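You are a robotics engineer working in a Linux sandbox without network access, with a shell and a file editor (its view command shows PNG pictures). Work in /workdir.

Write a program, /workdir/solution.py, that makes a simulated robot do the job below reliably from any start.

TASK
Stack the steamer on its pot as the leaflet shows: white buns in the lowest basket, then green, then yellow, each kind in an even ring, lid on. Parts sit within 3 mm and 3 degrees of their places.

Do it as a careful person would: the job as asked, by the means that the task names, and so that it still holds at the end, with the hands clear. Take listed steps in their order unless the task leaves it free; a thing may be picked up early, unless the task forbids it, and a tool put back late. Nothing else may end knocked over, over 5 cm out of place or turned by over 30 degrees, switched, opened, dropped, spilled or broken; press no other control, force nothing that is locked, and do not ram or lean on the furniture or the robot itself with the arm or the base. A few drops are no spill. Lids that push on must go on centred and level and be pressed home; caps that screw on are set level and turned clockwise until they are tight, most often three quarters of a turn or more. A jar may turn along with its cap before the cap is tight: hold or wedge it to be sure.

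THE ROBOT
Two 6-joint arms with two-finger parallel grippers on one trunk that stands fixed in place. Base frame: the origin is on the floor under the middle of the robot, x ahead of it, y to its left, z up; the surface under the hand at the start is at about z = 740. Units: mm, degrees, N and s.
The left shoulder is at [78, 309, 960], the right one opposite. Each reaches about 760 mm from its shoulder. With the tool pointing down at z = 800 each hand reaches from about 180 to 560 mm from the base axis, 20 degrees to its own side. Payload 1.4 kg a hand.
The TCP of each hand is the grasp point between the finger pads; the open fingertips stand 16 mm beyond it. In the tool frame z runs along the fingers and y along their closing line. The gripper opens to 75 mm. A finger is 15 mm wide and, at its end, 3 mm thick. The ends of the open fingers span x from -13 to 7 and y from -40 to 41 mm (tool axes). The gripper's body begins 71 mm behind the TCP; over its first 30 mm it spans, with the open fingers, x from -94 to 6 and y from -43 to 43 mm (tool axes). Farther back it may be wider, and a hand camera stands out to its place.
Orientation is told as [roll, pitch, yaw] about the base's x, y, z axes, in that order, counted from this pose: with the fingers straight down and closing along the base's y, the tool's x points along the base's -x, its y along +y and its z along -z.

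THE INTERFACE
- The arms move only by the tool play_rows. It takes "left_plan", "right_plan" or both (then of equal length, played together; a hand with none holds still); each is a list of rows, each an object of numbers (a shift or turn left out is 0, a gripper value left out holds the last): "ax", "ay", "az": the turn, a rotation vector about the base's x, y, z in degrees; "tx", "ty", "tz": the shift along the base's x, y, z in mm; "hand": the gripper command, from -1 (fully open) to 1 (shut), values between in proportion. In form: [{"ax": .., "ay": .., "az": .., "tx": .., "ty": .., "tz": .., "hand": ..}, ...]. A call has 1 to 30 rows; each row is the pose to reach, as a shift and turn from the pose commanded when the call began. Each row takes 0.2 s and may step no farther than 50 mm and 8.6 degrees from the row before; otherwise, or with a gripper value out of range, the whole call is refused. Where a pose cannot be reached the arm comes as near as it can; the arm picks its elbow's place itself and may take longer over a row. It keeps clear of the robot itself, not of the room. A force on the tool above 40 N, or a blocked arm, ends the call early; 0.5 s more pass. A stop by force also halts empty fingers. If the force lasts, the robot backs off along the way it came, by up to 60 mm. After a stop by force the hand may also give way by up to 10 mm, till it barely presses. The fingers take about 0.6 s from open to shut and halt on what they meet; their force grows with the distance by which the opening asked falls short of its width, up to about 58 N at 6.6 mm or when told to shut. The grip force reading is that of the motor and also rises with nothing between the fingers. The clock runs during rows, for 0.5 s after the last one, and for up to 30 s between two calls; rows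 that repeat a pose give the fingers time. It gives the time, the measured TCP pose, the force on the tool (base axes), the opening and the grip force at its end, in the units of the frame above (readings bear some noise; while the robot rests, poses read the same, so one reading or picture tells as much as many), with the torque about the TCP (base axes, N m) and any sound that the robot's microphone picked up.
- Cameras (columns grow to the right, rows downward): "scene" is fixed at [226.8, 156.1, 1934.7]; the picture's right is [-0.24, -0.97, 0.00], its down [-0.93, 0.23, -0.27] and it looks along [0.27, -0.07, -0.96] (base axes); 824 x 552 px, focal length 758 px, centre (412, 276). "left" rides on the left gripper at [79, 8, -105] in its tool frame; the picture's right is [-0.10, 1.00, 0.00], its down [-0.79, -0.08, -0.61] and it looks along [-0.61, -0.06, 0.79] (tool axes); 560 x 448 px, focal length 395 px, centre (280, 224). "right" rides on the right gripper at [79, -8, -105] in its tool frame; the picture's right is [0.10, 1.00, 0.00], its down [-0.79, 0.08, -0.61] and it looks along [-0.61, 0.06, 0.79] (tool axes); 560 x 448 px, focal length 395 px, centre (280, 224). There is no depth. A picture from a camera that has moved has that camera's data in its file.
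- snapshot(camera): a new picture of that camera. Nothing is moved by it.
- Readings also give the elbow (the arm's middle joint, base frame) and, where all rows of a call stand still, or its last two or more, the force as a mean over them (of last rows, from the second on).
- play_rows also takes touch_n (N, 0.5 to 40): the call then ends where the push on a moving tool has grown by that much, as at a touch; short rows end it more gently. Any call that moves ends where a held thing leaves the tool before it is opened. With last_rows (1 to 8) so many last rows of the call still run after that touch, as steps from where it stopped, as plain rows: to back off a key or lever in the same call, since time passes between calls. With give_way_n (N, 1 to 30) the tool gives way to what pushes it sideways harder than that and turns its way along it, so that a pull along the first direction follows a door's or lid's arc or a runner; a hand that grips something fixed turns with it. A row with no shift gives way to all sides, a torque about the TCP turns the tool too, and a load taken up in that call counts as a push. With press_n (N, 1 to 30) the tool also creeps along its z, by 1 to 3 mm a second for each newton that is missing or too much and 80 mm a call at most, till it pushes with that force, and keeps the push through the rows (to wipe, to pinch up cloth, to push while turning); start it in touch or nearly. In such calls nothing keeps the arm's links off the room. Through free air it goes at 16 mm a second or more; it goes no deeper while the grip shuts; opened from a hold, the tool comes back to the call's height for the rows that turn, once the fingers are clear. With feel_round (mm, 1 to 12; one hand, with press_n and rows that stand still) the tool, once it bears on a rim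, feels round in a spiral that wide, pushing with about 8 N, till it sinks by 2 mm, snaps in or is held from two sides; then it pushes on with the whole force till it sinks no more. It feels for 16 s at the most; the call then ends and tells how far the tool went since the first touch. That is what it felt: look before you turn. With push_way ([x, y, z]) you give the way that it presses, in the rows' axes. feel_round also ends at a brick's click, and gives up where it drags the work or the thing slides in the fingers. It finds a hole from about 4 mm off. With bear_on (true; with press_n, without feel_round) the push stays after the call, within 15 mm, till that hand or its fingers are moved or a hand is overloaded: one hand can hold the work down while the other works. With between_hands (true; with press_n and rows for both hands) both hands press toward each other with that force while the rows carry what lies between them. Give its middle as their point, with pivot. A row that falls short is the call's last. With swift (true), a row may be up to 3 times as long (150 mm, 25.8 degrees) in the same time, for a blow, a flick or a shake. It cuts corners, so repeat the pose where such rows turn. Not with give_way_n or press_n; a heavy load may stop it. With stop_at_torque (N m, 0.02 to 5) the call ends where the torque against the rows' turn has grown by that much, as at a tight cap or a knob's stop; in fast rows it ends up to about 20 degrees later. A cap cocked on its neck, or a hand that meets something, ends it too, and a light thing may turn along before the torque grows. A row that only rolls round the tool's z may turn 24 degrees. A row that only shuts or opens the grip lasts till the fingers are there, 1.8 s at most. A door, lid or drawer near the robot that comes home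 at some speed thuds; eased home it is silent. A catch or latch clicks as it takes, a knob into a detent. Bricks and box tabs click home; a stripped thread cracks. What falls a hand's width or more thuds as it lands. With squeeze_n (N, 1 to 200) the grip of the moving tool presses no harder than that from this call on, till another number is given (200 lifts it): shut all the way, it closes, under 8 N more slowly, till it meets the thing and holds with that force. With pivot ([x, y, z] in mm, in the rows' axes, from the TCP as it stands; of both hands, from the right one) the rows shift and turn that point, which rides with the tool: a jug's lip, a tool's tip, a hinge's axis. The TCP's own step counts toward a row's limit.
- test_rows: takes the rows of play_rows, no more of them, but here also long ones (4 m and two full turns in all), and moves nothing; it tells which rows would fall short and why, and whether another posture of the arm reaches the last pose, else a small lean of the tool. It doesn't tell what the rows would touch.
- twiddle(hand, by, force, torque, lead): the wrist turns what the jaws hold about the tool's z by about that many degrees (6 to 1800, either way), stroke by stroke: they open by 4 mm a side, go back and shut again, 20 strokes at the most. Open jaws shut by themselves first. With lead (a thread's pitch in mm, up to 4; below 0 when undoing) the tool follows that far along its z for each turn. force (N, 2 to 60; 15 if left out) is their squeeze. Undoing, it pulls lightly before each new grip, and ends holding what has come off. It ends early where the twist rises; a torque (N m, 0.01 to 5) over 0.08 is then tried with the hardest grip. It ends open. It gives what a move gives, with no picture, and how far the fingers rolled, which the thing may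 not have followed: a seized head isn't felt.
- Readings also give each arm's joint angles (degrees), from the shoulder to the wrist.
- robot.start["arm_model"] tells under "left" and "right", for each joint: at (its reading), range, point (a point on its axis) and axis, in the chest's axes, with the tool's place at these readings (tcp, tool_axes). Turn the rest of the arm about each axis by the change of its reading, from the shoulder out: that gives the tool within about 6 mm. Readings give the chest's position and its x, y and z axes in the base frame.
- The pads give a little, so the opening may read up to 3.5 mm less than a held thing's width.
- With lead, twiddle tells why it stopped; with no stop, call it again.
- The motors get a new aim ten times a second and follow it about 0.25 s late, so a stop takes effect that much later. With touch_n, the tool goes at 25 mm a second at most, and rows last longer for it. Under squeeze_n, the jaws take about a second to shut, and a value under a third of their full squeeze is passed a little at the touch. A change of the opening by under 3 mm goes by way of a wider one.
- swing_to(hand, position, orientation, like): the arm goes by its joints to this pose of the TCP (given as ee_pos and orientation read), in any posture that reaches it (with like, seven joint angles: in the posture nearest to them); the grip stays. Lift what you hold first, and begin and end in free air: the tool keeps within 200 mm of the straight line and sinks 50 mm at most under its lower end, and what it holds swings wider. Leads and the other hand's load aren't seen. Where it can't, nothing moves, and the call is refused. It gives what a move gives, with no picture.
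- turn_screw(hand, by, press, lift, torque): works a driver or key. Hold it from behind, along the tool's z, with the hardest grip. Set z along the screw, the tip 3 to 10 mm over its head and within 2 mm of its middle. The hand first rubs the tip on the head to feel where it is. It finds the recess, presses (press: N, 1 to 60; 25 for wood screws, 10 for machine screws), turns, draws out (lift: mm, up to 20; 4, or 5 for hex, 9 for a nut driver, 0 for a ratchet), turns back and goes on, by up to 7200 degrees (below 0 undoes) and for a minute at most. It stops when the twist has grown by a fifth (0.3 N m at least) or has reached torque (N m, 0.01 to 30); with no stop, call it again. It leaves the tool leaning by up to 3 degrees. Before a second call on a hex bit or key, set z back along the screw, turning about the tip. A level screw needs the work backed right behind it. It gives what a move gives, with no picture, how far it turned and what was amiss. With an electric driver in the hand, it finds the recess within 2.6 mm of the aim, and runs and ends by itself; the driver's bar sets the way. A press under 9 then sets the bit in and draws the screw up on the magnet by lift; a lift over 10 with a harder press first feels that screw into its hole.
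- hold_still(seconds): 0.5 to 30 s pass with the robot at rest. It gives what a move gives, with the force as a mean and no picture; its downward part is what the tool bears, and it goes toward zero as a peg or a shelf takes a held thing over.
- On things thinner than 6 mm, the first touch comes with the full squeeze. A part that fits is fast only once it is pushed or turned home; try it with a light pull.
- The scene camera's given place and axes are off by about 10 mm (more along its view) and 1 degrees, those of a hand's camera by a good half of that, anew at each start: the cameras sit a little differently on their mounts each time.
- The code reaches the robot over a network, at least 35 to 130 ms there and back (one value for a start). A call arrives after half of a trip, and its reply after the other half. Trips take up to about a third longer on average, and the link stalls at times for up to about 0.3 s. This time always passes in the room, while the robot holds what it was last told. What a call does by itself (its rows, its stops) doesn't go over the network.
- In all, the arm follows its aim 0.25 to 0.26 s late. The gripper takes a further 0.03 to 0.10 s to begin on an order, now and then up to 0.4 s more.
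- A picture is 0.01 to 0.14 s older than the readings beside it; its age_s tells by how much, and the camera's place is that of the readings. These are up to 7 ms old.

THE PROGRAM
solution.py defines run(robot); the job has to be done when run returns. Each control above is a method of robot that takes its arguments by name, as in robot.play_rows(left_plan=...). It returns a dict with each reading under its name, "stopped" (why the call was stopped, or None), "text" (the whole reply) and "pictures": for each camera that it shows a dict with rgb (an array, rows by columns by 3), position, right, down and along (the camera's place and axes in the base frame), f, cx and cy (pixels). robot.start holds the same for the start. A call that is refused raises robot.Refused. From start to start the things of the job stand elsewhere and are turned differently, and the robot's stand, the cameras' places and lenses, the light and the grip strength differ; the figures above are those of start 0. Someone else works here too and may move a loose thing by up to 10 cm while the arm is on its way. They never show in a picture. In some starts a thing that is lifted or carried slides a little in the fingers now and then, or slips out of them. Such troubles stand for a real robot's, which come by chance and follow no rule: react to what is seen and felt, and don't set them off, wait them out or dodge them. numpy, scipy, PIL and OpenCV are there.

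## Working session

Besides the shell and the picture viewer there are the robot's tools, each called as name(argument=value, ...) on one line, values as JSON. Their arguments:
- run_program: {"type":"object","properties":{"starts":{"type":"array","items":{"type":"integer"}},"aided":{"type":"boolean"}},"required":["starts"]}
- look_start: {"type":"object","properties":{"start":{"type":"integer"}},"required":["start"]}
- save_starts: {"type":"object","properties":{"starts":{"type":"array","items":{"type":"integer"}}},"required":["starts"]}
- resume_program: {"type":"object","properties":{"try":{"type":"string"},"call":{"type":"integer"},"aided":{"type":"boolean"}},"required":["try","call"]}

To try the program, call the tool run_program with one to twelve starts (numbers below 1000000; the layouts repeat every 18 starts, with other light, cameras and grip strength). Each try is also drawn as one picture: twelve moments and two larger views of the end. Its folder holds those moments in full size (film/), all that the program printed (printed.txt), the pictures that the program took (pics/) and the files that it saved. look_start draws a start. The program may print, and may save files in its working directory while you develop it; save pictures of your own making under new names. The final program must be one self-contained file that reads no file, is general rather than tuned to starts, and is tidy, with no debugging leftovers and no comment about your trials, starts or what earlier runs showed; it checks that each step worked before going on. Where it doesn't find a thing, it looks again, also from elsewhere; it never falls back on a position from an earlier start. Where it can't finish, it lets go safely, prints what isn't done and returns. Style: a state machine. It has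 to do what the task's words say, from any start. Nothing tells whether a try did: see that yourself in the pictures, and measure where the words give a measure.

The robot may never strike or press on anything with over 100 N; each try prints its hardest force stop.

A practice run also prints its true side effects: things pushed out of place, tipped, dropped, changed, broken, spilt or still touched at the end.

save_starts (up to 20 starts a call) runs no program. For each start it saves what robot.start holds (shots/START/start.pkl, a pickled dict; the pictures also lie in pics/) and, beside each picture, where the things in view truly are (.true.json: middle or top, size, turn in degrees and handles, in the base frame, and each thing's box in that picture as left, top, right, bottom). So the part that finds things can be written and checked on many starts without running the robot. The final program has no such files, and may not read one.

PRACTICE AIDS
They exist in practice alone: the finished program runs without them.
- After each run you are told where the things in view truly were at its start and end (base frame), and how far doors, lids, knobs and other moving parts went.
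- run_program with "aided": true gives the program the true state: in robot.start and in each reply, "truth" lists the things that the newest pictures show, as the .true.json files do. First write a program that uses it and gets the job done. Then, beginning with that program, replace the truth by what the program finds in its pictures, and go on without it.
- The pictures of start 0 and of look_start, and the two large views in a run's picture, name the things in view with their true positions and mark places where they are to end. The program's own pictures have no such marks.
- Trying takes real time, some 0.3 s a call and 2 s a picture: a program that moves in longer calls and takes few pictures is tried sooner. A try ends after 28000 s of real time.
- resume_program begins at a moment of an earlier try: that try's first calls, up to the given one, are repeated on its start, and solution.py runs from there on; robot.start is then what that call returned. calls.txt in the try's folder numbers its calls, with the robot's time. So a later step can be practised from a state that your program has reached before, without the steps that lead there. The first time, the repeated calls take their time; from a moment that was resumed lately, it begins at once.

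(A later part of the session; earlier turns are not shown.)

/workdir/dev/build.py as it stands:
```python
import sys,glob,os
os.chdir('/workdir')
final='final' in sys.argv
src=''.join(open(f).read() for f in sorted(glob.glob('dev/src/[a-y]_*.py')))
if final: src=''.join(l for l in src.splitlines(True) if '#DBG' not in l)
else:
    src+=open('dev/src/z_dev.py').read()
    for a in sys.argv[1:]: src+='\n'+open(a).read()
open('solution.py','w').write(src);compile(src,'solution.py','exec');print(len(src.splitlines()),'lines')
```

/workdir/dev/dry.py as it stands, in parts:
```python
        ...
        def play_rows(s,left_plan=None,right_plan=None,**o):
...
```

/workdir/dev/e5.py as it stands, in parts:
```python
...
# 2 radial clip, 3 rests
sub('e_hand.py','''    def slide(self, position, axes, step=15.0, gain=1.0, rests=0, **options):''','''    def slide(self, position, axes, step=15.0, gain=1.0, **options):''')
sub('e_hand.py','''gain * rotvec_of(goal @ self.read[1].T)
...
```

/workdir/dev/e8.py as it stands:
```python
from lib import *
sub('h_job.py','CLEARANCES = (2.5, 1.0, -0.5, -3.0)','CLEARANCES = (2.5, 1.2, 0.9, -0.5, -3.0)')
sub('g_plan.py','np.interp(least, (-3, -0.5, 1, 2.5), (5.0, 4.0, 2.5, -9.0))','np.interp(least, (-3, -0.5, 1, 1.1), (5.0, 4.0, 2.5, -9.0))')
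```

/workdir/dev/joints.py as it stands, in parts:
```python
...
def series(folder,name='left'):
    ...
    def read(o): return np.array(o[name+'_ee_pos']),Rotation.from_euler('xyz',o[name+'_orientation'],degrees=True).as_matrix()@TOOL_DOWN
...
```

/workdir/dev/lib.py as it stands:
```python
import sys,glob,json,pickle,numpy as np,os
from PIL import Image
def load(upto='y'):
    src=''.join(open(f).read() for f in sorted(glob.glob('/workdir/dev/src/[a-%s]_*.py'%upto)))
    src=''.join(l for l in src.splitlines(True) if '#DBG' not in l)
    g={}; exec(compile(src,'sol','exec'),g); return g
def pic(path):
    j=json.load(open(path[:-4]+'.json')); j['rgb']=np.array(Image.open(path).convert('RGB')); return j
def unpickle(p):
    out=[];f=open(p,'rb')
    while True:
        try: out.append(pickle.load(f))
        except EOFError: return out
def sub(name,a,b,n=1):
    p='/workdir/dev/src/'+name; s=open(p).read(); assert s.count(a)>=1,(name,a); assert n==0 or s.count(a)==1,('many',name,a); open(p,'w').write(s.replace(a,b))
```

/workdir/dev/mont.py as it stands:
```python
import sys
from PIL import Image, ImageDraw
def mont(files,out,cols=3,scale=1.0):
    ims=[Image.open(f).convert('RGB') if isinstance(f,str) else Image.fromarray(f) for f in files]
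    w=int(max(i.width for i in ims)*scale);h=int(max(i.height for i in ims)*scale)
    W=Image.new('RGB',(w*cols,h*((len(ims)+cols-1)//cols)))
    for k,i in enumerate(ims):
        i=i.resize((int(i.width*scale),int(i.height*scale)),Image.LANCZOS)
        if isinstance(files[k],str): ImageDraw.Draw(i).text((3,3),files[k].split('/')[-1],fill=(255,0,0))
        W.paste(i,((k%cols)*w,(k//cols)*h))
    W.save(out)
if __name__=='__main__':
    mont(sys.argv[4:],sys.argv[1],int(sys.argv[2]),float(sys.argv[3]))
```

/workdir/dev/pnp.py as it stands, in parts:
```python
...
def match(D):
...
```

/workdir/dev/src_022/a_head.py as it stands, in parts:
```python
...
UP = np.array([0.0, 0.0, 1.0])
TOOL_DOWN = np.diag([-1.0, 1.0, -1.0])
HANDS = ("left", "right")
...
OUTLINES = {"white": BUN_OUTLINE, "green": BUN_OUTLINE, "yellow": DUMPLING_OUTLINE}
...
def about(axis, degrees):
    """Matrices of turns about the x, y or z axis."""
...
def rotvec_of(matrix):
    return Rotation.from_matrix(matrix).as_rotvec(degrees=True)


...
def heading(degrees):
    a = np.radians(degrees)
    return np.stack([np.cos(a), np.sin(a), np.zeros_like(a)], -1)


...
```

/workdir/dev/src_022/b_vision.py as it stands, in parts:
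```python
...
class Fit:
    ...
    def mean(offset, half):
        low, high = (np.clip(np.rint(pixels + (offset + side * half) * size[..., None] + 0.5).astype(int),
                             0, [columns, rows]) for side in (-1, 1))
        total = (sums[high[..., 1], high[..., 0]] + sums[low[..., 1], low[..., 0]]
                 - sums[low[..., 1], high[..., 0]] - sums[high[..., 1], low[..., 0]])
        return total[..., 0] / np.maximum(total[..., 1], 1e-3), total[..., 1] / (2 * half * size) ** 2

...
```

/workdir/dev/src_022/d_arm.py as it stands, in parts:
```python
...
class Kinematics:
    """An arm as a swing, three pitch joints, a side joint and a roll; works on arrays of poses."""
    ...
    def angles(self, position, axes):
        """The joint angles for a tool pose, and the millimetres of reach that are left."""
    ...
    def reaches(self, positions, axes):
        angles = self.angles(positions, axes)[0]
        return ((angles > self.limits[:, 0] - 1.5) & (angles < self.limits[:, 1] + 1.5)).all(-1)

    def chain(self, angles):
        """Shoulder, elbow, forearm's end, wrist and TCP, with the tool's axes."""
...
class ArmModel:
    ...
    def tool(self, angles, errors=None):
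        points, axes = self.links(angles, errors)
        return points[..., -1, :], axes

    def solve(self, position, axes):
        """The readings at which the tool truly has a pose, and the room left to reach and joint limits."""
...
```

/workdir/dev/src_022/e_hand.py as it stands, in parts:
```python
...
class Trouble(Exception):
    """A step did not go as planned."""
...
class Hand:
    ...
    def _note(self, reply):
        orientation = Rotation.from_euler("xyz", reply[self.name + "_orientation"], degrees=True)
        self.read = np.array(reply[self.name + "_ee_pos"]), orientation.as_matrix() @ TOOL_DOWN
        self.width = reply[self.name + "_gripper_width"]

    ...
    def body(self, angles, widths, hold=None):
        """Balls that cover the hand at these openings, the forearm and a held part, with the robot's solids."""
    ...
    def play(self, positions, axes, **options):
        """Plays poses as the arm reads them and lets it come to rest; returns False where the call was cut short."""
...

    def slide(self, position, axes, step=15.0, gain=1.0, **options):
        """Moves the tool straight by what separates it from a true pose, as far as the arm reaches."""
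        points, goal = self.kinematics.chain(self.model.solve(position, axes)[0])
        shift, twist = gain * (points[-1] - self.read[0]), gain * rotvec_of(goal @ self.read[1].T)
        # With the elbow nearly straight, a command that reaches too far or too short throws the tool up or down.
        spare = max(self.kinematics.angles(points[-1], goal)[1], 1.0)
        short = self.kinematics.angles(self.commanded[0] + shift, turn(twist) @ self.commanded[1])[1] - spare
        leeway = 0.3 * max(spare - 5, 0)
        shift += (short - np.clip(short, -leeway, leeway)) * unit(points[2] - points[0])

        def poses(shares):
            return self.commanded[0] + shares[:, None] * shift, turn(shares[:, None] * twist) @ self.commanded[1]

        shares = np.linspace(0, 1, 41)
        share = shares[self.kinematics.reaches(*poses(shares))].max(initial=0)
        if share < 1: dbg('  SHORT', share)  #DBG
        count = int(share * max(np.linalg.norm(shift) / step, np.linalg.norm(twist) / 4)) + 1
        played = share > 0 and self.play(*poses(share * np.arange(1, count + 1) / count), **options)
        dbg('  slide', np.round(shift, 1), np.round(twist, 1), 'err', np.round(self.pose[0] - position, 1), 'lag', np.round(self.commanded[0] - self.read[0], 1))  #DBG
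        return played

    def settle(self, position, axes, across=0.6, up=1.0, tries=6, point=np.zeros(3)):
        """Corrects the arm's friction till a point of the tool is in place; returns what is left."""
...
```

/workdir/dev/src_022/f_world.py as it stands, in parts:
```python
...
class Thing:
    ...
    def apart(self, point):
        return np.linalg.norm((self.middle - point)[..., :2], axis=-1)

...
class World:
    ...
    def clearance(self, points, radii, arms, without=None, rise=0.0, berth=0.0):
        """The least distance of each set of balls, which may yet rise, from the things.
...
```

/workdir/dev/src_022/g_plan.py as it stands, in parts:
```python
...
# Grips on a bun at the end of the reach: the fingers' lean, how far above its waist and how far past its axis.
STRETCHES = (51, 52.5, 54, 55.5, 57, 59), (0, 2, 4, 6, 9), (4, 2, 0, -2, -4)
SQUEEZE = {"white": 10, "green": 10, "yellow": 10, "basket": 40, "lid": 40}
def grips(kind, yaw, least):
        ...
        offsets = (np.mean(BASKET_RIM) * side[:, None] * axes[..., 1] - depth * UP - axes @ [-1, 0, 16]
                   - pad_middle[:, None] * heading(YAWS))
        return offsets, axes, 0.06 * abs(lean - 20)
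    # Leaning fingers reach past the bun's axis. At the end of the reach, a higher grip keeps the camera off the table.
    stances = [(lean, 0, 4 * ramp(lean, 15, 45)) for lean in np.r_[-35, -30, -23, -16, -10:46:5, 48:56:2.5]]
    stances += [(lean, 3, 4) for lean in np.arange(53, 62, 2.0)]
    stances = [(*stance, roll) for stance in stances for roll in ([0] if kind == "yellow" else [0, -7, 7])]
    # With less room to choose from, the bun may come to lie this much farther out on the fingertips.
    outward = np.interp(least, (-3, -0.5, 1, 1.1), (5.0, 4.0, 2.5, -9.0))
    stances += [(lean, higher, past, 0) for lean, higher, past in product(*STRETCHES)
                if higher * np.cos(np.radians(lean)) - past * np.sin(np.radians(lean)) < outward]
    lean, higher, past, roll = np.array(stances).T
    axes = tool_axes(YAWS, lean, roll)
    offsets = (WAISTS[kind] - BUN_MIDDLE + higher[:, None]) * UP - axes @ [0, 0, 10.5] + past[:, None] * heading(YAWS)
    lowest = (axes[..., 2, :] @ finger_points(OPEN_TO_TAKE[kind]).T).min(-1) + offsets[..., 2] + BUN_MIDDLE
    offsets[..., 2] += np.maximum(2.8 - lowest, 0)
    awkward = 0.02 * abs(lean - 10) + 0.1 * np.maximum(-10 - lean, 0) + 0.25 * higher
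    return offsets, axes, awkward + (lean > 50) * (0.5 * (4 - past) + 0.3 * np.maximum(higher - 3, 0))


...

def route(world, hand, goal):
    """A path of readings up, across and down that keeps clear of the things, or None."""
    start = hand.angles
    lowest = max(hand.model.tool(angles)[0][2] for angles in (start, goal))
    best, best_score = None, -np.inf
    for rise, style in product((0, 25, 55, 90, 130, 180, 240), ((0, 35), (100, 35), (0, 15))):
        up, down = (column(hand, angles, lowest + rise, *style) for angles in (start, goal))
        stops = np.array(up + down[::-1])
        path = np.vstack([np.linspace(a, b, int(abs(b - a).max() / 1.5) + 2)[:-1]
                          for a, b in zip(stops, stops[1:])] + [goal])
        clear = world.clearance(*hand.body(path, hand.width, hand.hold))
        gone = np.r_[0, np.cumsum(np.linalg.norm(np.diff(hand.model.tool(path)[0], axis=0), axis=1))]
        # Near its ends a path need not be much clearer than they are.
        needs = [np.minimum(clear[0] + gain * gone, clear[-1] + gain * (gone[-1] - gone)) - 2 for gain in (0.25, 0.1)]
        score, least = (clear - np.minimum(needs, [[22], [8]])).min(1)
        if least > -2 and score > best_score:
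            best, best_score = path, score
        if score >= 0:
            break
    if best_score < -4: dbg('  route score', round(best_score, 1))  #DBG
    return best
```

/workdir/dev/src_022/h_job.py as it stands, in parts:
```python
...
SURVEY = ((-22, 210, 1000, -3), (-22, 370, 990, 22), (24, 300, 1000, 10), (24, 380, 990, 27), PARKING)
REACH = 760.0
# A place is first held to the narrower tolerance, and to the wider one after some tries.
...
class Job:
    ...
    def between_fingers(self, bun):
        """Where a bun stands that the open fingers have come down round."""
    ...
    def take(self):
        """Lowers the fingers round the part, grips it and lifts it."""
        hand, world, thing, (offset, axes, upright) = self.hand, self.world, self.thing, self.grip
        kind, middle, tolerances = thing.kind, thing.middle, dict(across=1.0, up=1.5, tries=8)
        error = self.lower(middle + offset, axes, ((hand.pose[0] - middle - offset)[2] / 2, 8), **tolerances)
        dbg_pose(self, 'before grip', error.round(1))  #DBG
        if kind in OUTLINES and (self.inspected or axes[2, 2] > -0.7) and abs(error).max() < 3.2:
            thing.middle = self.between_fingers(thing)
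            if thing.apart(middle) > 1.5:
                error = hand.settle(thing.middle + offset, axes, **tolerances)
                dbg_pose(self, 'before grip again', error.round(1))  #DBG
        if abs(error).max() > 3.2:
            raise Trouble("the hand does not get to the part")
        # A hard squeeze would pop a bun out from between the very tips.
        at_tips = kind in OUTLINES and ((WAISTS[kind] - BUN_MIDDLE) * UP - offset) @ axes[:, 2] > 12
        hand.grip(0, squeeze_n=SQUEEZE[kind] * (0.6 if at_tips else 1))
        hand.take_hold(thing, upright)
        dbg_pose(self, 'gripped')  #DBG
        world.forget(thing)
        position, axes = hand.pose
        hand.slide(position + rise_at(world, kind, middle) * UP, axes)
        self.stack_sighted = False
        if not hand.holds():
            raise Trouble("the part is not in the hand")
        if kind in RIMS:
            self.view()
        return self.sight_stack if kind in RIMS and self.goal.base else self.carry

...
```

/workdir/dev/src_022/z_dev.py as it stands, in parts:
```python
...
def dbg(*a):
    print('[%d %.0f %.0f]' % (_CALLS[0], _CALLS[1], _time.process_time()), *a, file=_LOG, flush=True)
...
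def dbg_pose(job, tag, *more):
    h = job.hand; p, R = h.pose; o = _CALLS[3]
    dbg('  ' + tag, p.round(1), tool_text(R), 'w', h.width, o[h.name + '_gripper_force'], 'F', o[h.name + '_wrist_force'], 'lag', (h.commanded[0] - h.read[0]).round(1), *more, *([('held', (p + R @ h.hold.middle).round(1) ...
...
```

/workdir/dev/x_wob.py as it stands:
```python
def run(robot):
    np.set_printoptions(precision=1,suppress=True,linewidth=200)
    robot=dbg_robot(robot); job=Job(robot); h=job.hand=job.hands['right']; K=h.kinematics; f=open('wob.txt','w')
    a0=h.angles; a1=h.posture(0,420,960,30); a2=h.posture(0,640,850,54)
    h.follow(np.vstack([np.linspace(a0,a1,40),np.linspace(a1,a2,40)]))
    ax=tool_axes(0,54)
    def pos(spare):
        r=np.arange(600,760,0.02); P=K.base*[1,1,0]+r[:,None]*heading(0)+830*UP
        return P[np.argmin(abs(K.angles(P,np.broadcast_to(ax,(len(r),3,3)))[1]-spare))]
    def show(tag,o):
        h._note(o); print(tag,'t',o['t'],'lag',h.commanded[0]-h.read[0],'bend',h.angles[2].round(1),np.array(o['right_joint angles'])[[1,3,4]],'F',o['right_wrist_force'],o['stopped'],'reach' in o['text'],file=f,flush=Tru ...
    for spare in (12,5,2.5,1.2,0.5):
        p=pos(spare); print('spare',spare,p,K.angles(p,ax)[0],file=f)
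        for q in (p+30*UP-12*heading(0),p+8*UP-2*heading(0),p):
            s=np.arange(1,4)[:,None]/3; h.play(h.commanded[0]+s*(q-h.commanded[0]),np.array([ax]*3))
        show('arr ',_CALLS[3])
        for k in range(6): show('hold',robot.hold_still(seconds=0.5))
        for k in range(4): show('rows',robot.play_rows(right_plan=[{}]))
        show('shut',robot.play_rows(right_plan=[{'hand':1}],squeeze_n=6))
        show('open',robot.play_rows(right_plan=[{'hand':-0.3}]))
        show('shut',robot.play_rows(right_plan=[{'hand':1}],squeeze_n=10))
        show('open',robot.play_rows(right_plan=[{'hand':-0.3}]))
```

```bash
cd /workdir; python3 - <<'EOF'
s=open('dev/x_wob.py').read()
a=s.index("    for spare in (12")
s=s[:a]+'''    def series(tag,fn,n):
        Z=[];T=[];B=[]
        for k in range(n):
            t=_CALLS[1]; o=fn(k); h._note(o); Z.append(h.read[0][2]-h.commanded[0][2]); T.append(o['t']-t); B.append(h.width)
        print('%-22s'%tag,'z',np.array(Z),'dt %.1f'%np.mean(T),'w',np.array(B[-2:]),file=f,flush=True)
    P=lambda rows,**k: robot.play_rows(right_plan=rows,**k)
    for spare in (2.5,1.2):
        p=pos(spare); print('spare',spare,file=f)
        for q in (p+30*UP-12*heading(0),p+8*UP-2*heading(0),p):
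            s=np.arange(1,4)[:,None]/3; h.play(h.commanded[0]+s*(q-h.commanded[0]),np.array([ax]*3))
        P([{'hand':-0.3}],squeeze_n=200)
        series('same hand',lambda k:P([{'hand':-0.3}]),6)
        series('tiny',lambda k:P([{'tz':0.01*(-1)**k}]),8)
        series('tiny x8',lambda k:P([{'tz':0.01*(-1)**k}]*8),8)
        series('0.3',lambda k:P([{'tz':0.3*(-1)**k}]),8)
        series('0.3 x8',lambda k:P([{'tz':0.3*(-1)**k}]*8),8)
        series('hand small',lambda k:P([{'hand':0.05+0.1*(-1)**k}]),10)
        series('hand small+hold',lambda k:(P([{'hand':0.05+0.1*(-1)**k}]),robot.hold_still(seconds=1))[1],8)
        series('hand big',lambda k:P([{'hand':0.3+0.7*(-1)**k}]),8)
        series('hand big+0.3',lambda k:(P([{'hand':0.3+0.7*(-1)**k,'ty':0.3*(-1)**k}]),robot.hold_still(seconds=1))[1],8)
        series('sq10 big',lambda k:P([{'hand':0.3+0.7*(-1)**k}],squeeze_n=10),8)
        series('sq10 big+hold',lambda k:(P([{'hand':0.3+0.7*(-1)**k}],squeeze_n=10),robot.hold_still(seconds=1))[1],8)
        series('sq10 big+0.3',lambda k:(P([{'hand':0.3+0.7*(-1)**k,'ty':0.3*(-1)**k}],squeeze_n=10),robot.hold_still(seconds=1.5))[1],8)
        series('sq10 big+rests',lambda k:P([{'hand':0.3+0.7*(-1)**k}]*5,squeeze_n=10),8)
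'''
open('dev/x_wob.py','w').write(s)
EOF
python3 dev/build.py dev/x_wob.py
```

```text
2521 lines
```

run_program(starts=[160], aided=true)

```text
start 160: the program ran to its end; ended at 466 s after 281 calls; force stops 0; side effects: none; picture: runs/024_start160/film.png
truly, at the start (base frame, mm): steamer pot middle [513.0, 90.0, 777.0], turned -90.0 degrees; bamboo basket middle [384.0, 291.0, 771.0], turned -89.0 degrees; pork bun middle [435.0, -129.0, 758.0], turned -42.0 degrees; pork bun middle [340.0, -361.0, 754.0], turned -142.0 degrees; pork bun middle [506.0, -100.0, 758.0], turned -113.0 degrees; pork bun middle [444.0, -281.0, 758.0], turned -91.0 degrees; pork bun middle [649.0, -90.0, 754.0], turned 169.0 degrees; bamboo basket middle [383.0, 457.0, 771.0], turned -64.0 degrees; spinach bun middle [328.0, 83.0, 754.0], turned -56.0 degrees; spinach bun middle [540.0, -452.0, 754.0], turned 148.0 degrees; spinach bun middle [387.0, -278.0, 758.0], turned 44.0 degrees; spinach bun middle [751.0, -192.0, 754.0], turned -45.0 degrees; spinach bun middle [561.0, -54.0, 758.0], turned -87.0 degrees; bamboo basket middle [550.0, 292.0, 771.0], turned -39.0 degrees; open dumpling middle [651.0, -327.0, 755.0], turned -126.0 degrees; open dumpling middle [545.0, -212.0, 759.0], turned -65.0 degrees
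truly, at the end (base frame, mm): steamer pot middle [513.0, 90.0, 777.0], turned -90.0 degrees; bamboo basket middle [384.0, 291.0, 771.0], turned -89.0 degrees; pork bun middle [435.0, -129.0, 758.0], turned -42.0 degrees; pork bun middle [506.0, -100.0, 758.0], turned -113.0 degrees; pork bun middle [444.0, -281.0, 758.0], turned -91.0 degrees; pork bun middle [649.0, -90.0, 754.0], turned 169.0 degrees; bamboo basket middle [383.0, 457.0, 771.0], turned -64.0 degrees; spinach bun middle [328.0, 83.0, 754.0], turned -56.0 degrees; spinach bun middle [540.0, -452.0, 754.0], turned 148.0 degrees; spinach bun middle [751.0, -192.0, 754.0], turned -45.0 degrees; spinach bun middle [561.0, -54.0, 758.0], turned -87.0 degrees; bamboo basket middle [550.0, 292.0, 771.0], turned -39.0 degrees; open dumpling middle [651.0, -327.0, 755.0], turned -126.0 degrees; open dumpling middle [545.0, -212.0, 759.0], turned -65.0 degrees; open dumpling middle [298.0, -84.0, 755.0], turned -27.0 degrees; open dumpling middle [463.0, -193.0, 759.0], turned -40.0 degrees
```

```bash
cd /workdir/runs; cut -c1-150 024_start160/wob.txt | head -40
```

```text
spare 2.5
same hand              z [-3.4 -3.4 -3.3 -3.2 -3.1 -3. ] dt 0.8 w [49. 49.]
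tiny                   z [-3.  -3.1 -3.  -2.9 -2.8 -2.8 -2.7 -2.6] dt 0.8 w [49. 49.]
tiny x8                z [-2.1 -2.  -1.8 -1.6 -1.5 -1.3 -1.2 -1. ] dt 2.1 w [49. 49.]
0.3                    z [2.  1.9 2.  1.5 2.  2.  2.  1.8] dt 0.8 w [49. 49.]
0.3 x8                 z [1.8 1.8 1.8 1.7 1.7 1.6 1.9 0.8] dt 2.2 w [49. 49.]
hand small             z [-1.2 -2.2 -3.8 -3.6 -0.8 -0.7 -0.7 -0.7 -0.7 -0.7] dt 0.9 w [32.  38.8]
hand small+hold        z [-0.6 -0.6 -1.1 -1.   1.   0.9 -1.2 -1.2] dt 2.5 w [32.2 38.9]
hand big               z [-1.1  0.4 -2.5 -0.9  2.5 -2.5 -0.4 -0.4] dt 1.1 w [ 0.2 52.7]
hand big+0.3           z [-0.4 -0.7 -0.6 -0.6 -0.5 -3.5 -3.1 -1.8] dt 2.7 w [ 0.  52.4]
sq10 big               z [-0.8 -2.  -4.  -1.8  0.4 -2.9 -3.4  2.1] dt 2.5 w [ 0.1 52.7]
sq10 big+hold          z [ 2.6 -4.6 -0.6  0.2 -3.   1.7  0.6 -0.6] dt 4.1 w [ 0.1 52.9]
sq10 big+0.3           z [ 0.8 -1.2 -1.9 -0.1  1.4 -0.1  2.2 -6.3] dt 4.5 w [ 0.  52.2]
sq10 big+rests         z [-1.3 -0.3 -3.1  3.6  0.7  3.2 -1.6 -0.2] dt 3.2 w [ 0.  52.2]
spare 1.2
same hand              z [1.4 1.4 1.3 1.3 1.3 1.3] dt 0.8 w [48.9 48.9]
tiny                   z [1.3 1.3 1.3 1.3 1.3 1.2 1.2 1.2] dt 0.8 w [48.9 48.9]
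tiny x8                z [1.2 1.2 1.1 1.1 1.1 1.  1.  1. ] dt 2.2 w [48.9 48.9]
0.3                    z [0.6 0.5 0.5 0.5 0.5 0.5 0.5 0.5] dt 0.8 w [48.9 48.9]
0.3 x8                 z [0.5 0.6 0.6 0.6 0.6 0.7 0.7 0.7] dt 2.2 w [48.9 48.9]
hand small             z [-1.6  2.3 -4.9 -3.1 -4.9 -0.3  1.4  2.8  3.7  3.6] dt 0.9 w [31.9 39.1]
hand small+hold        z [ 1.4  0.1  0.2 -4.8 -3.1 -2.2 -2.5 -3.5] dt 2.4 w [32.1 39.2]
hand big               z [ 1.9 -4.7 -3.   0.  -0.1 -0.5 -2.1 -2.1] dt 1.1 w [ 0.1 52.6]
hand big+0.3           z [-0.5 -3.8  0.3 -4.6 -1.  -3.4  3.3 -4.6] dt 2.7 w [ 0.  52.1]
sq10 big               z [-0.2  4.5 -7.3 -2.  -1.9  2.5  2.9 -4.7] dt 2.4 w [ 0.  53.1]
sq10 big+hold          z [ 1.   0.7 -0.6 -0.5  3.  -5.5 -1.5 -0.9] dt 4.0 w [ 0.  52.8]
sq10 big+0.3           z [-3.3 -2.6 -1.6  2.3 -0.9  2.6 -6.3 -0.5] dt 4.5 w [ 0.  52.4]
sq10 big+rests         z [-6.   1.7 -5.6 -3.9 -0.7 -0.6 -0.6  1.8] dt 3.2 w [ 0.  52.2]
```

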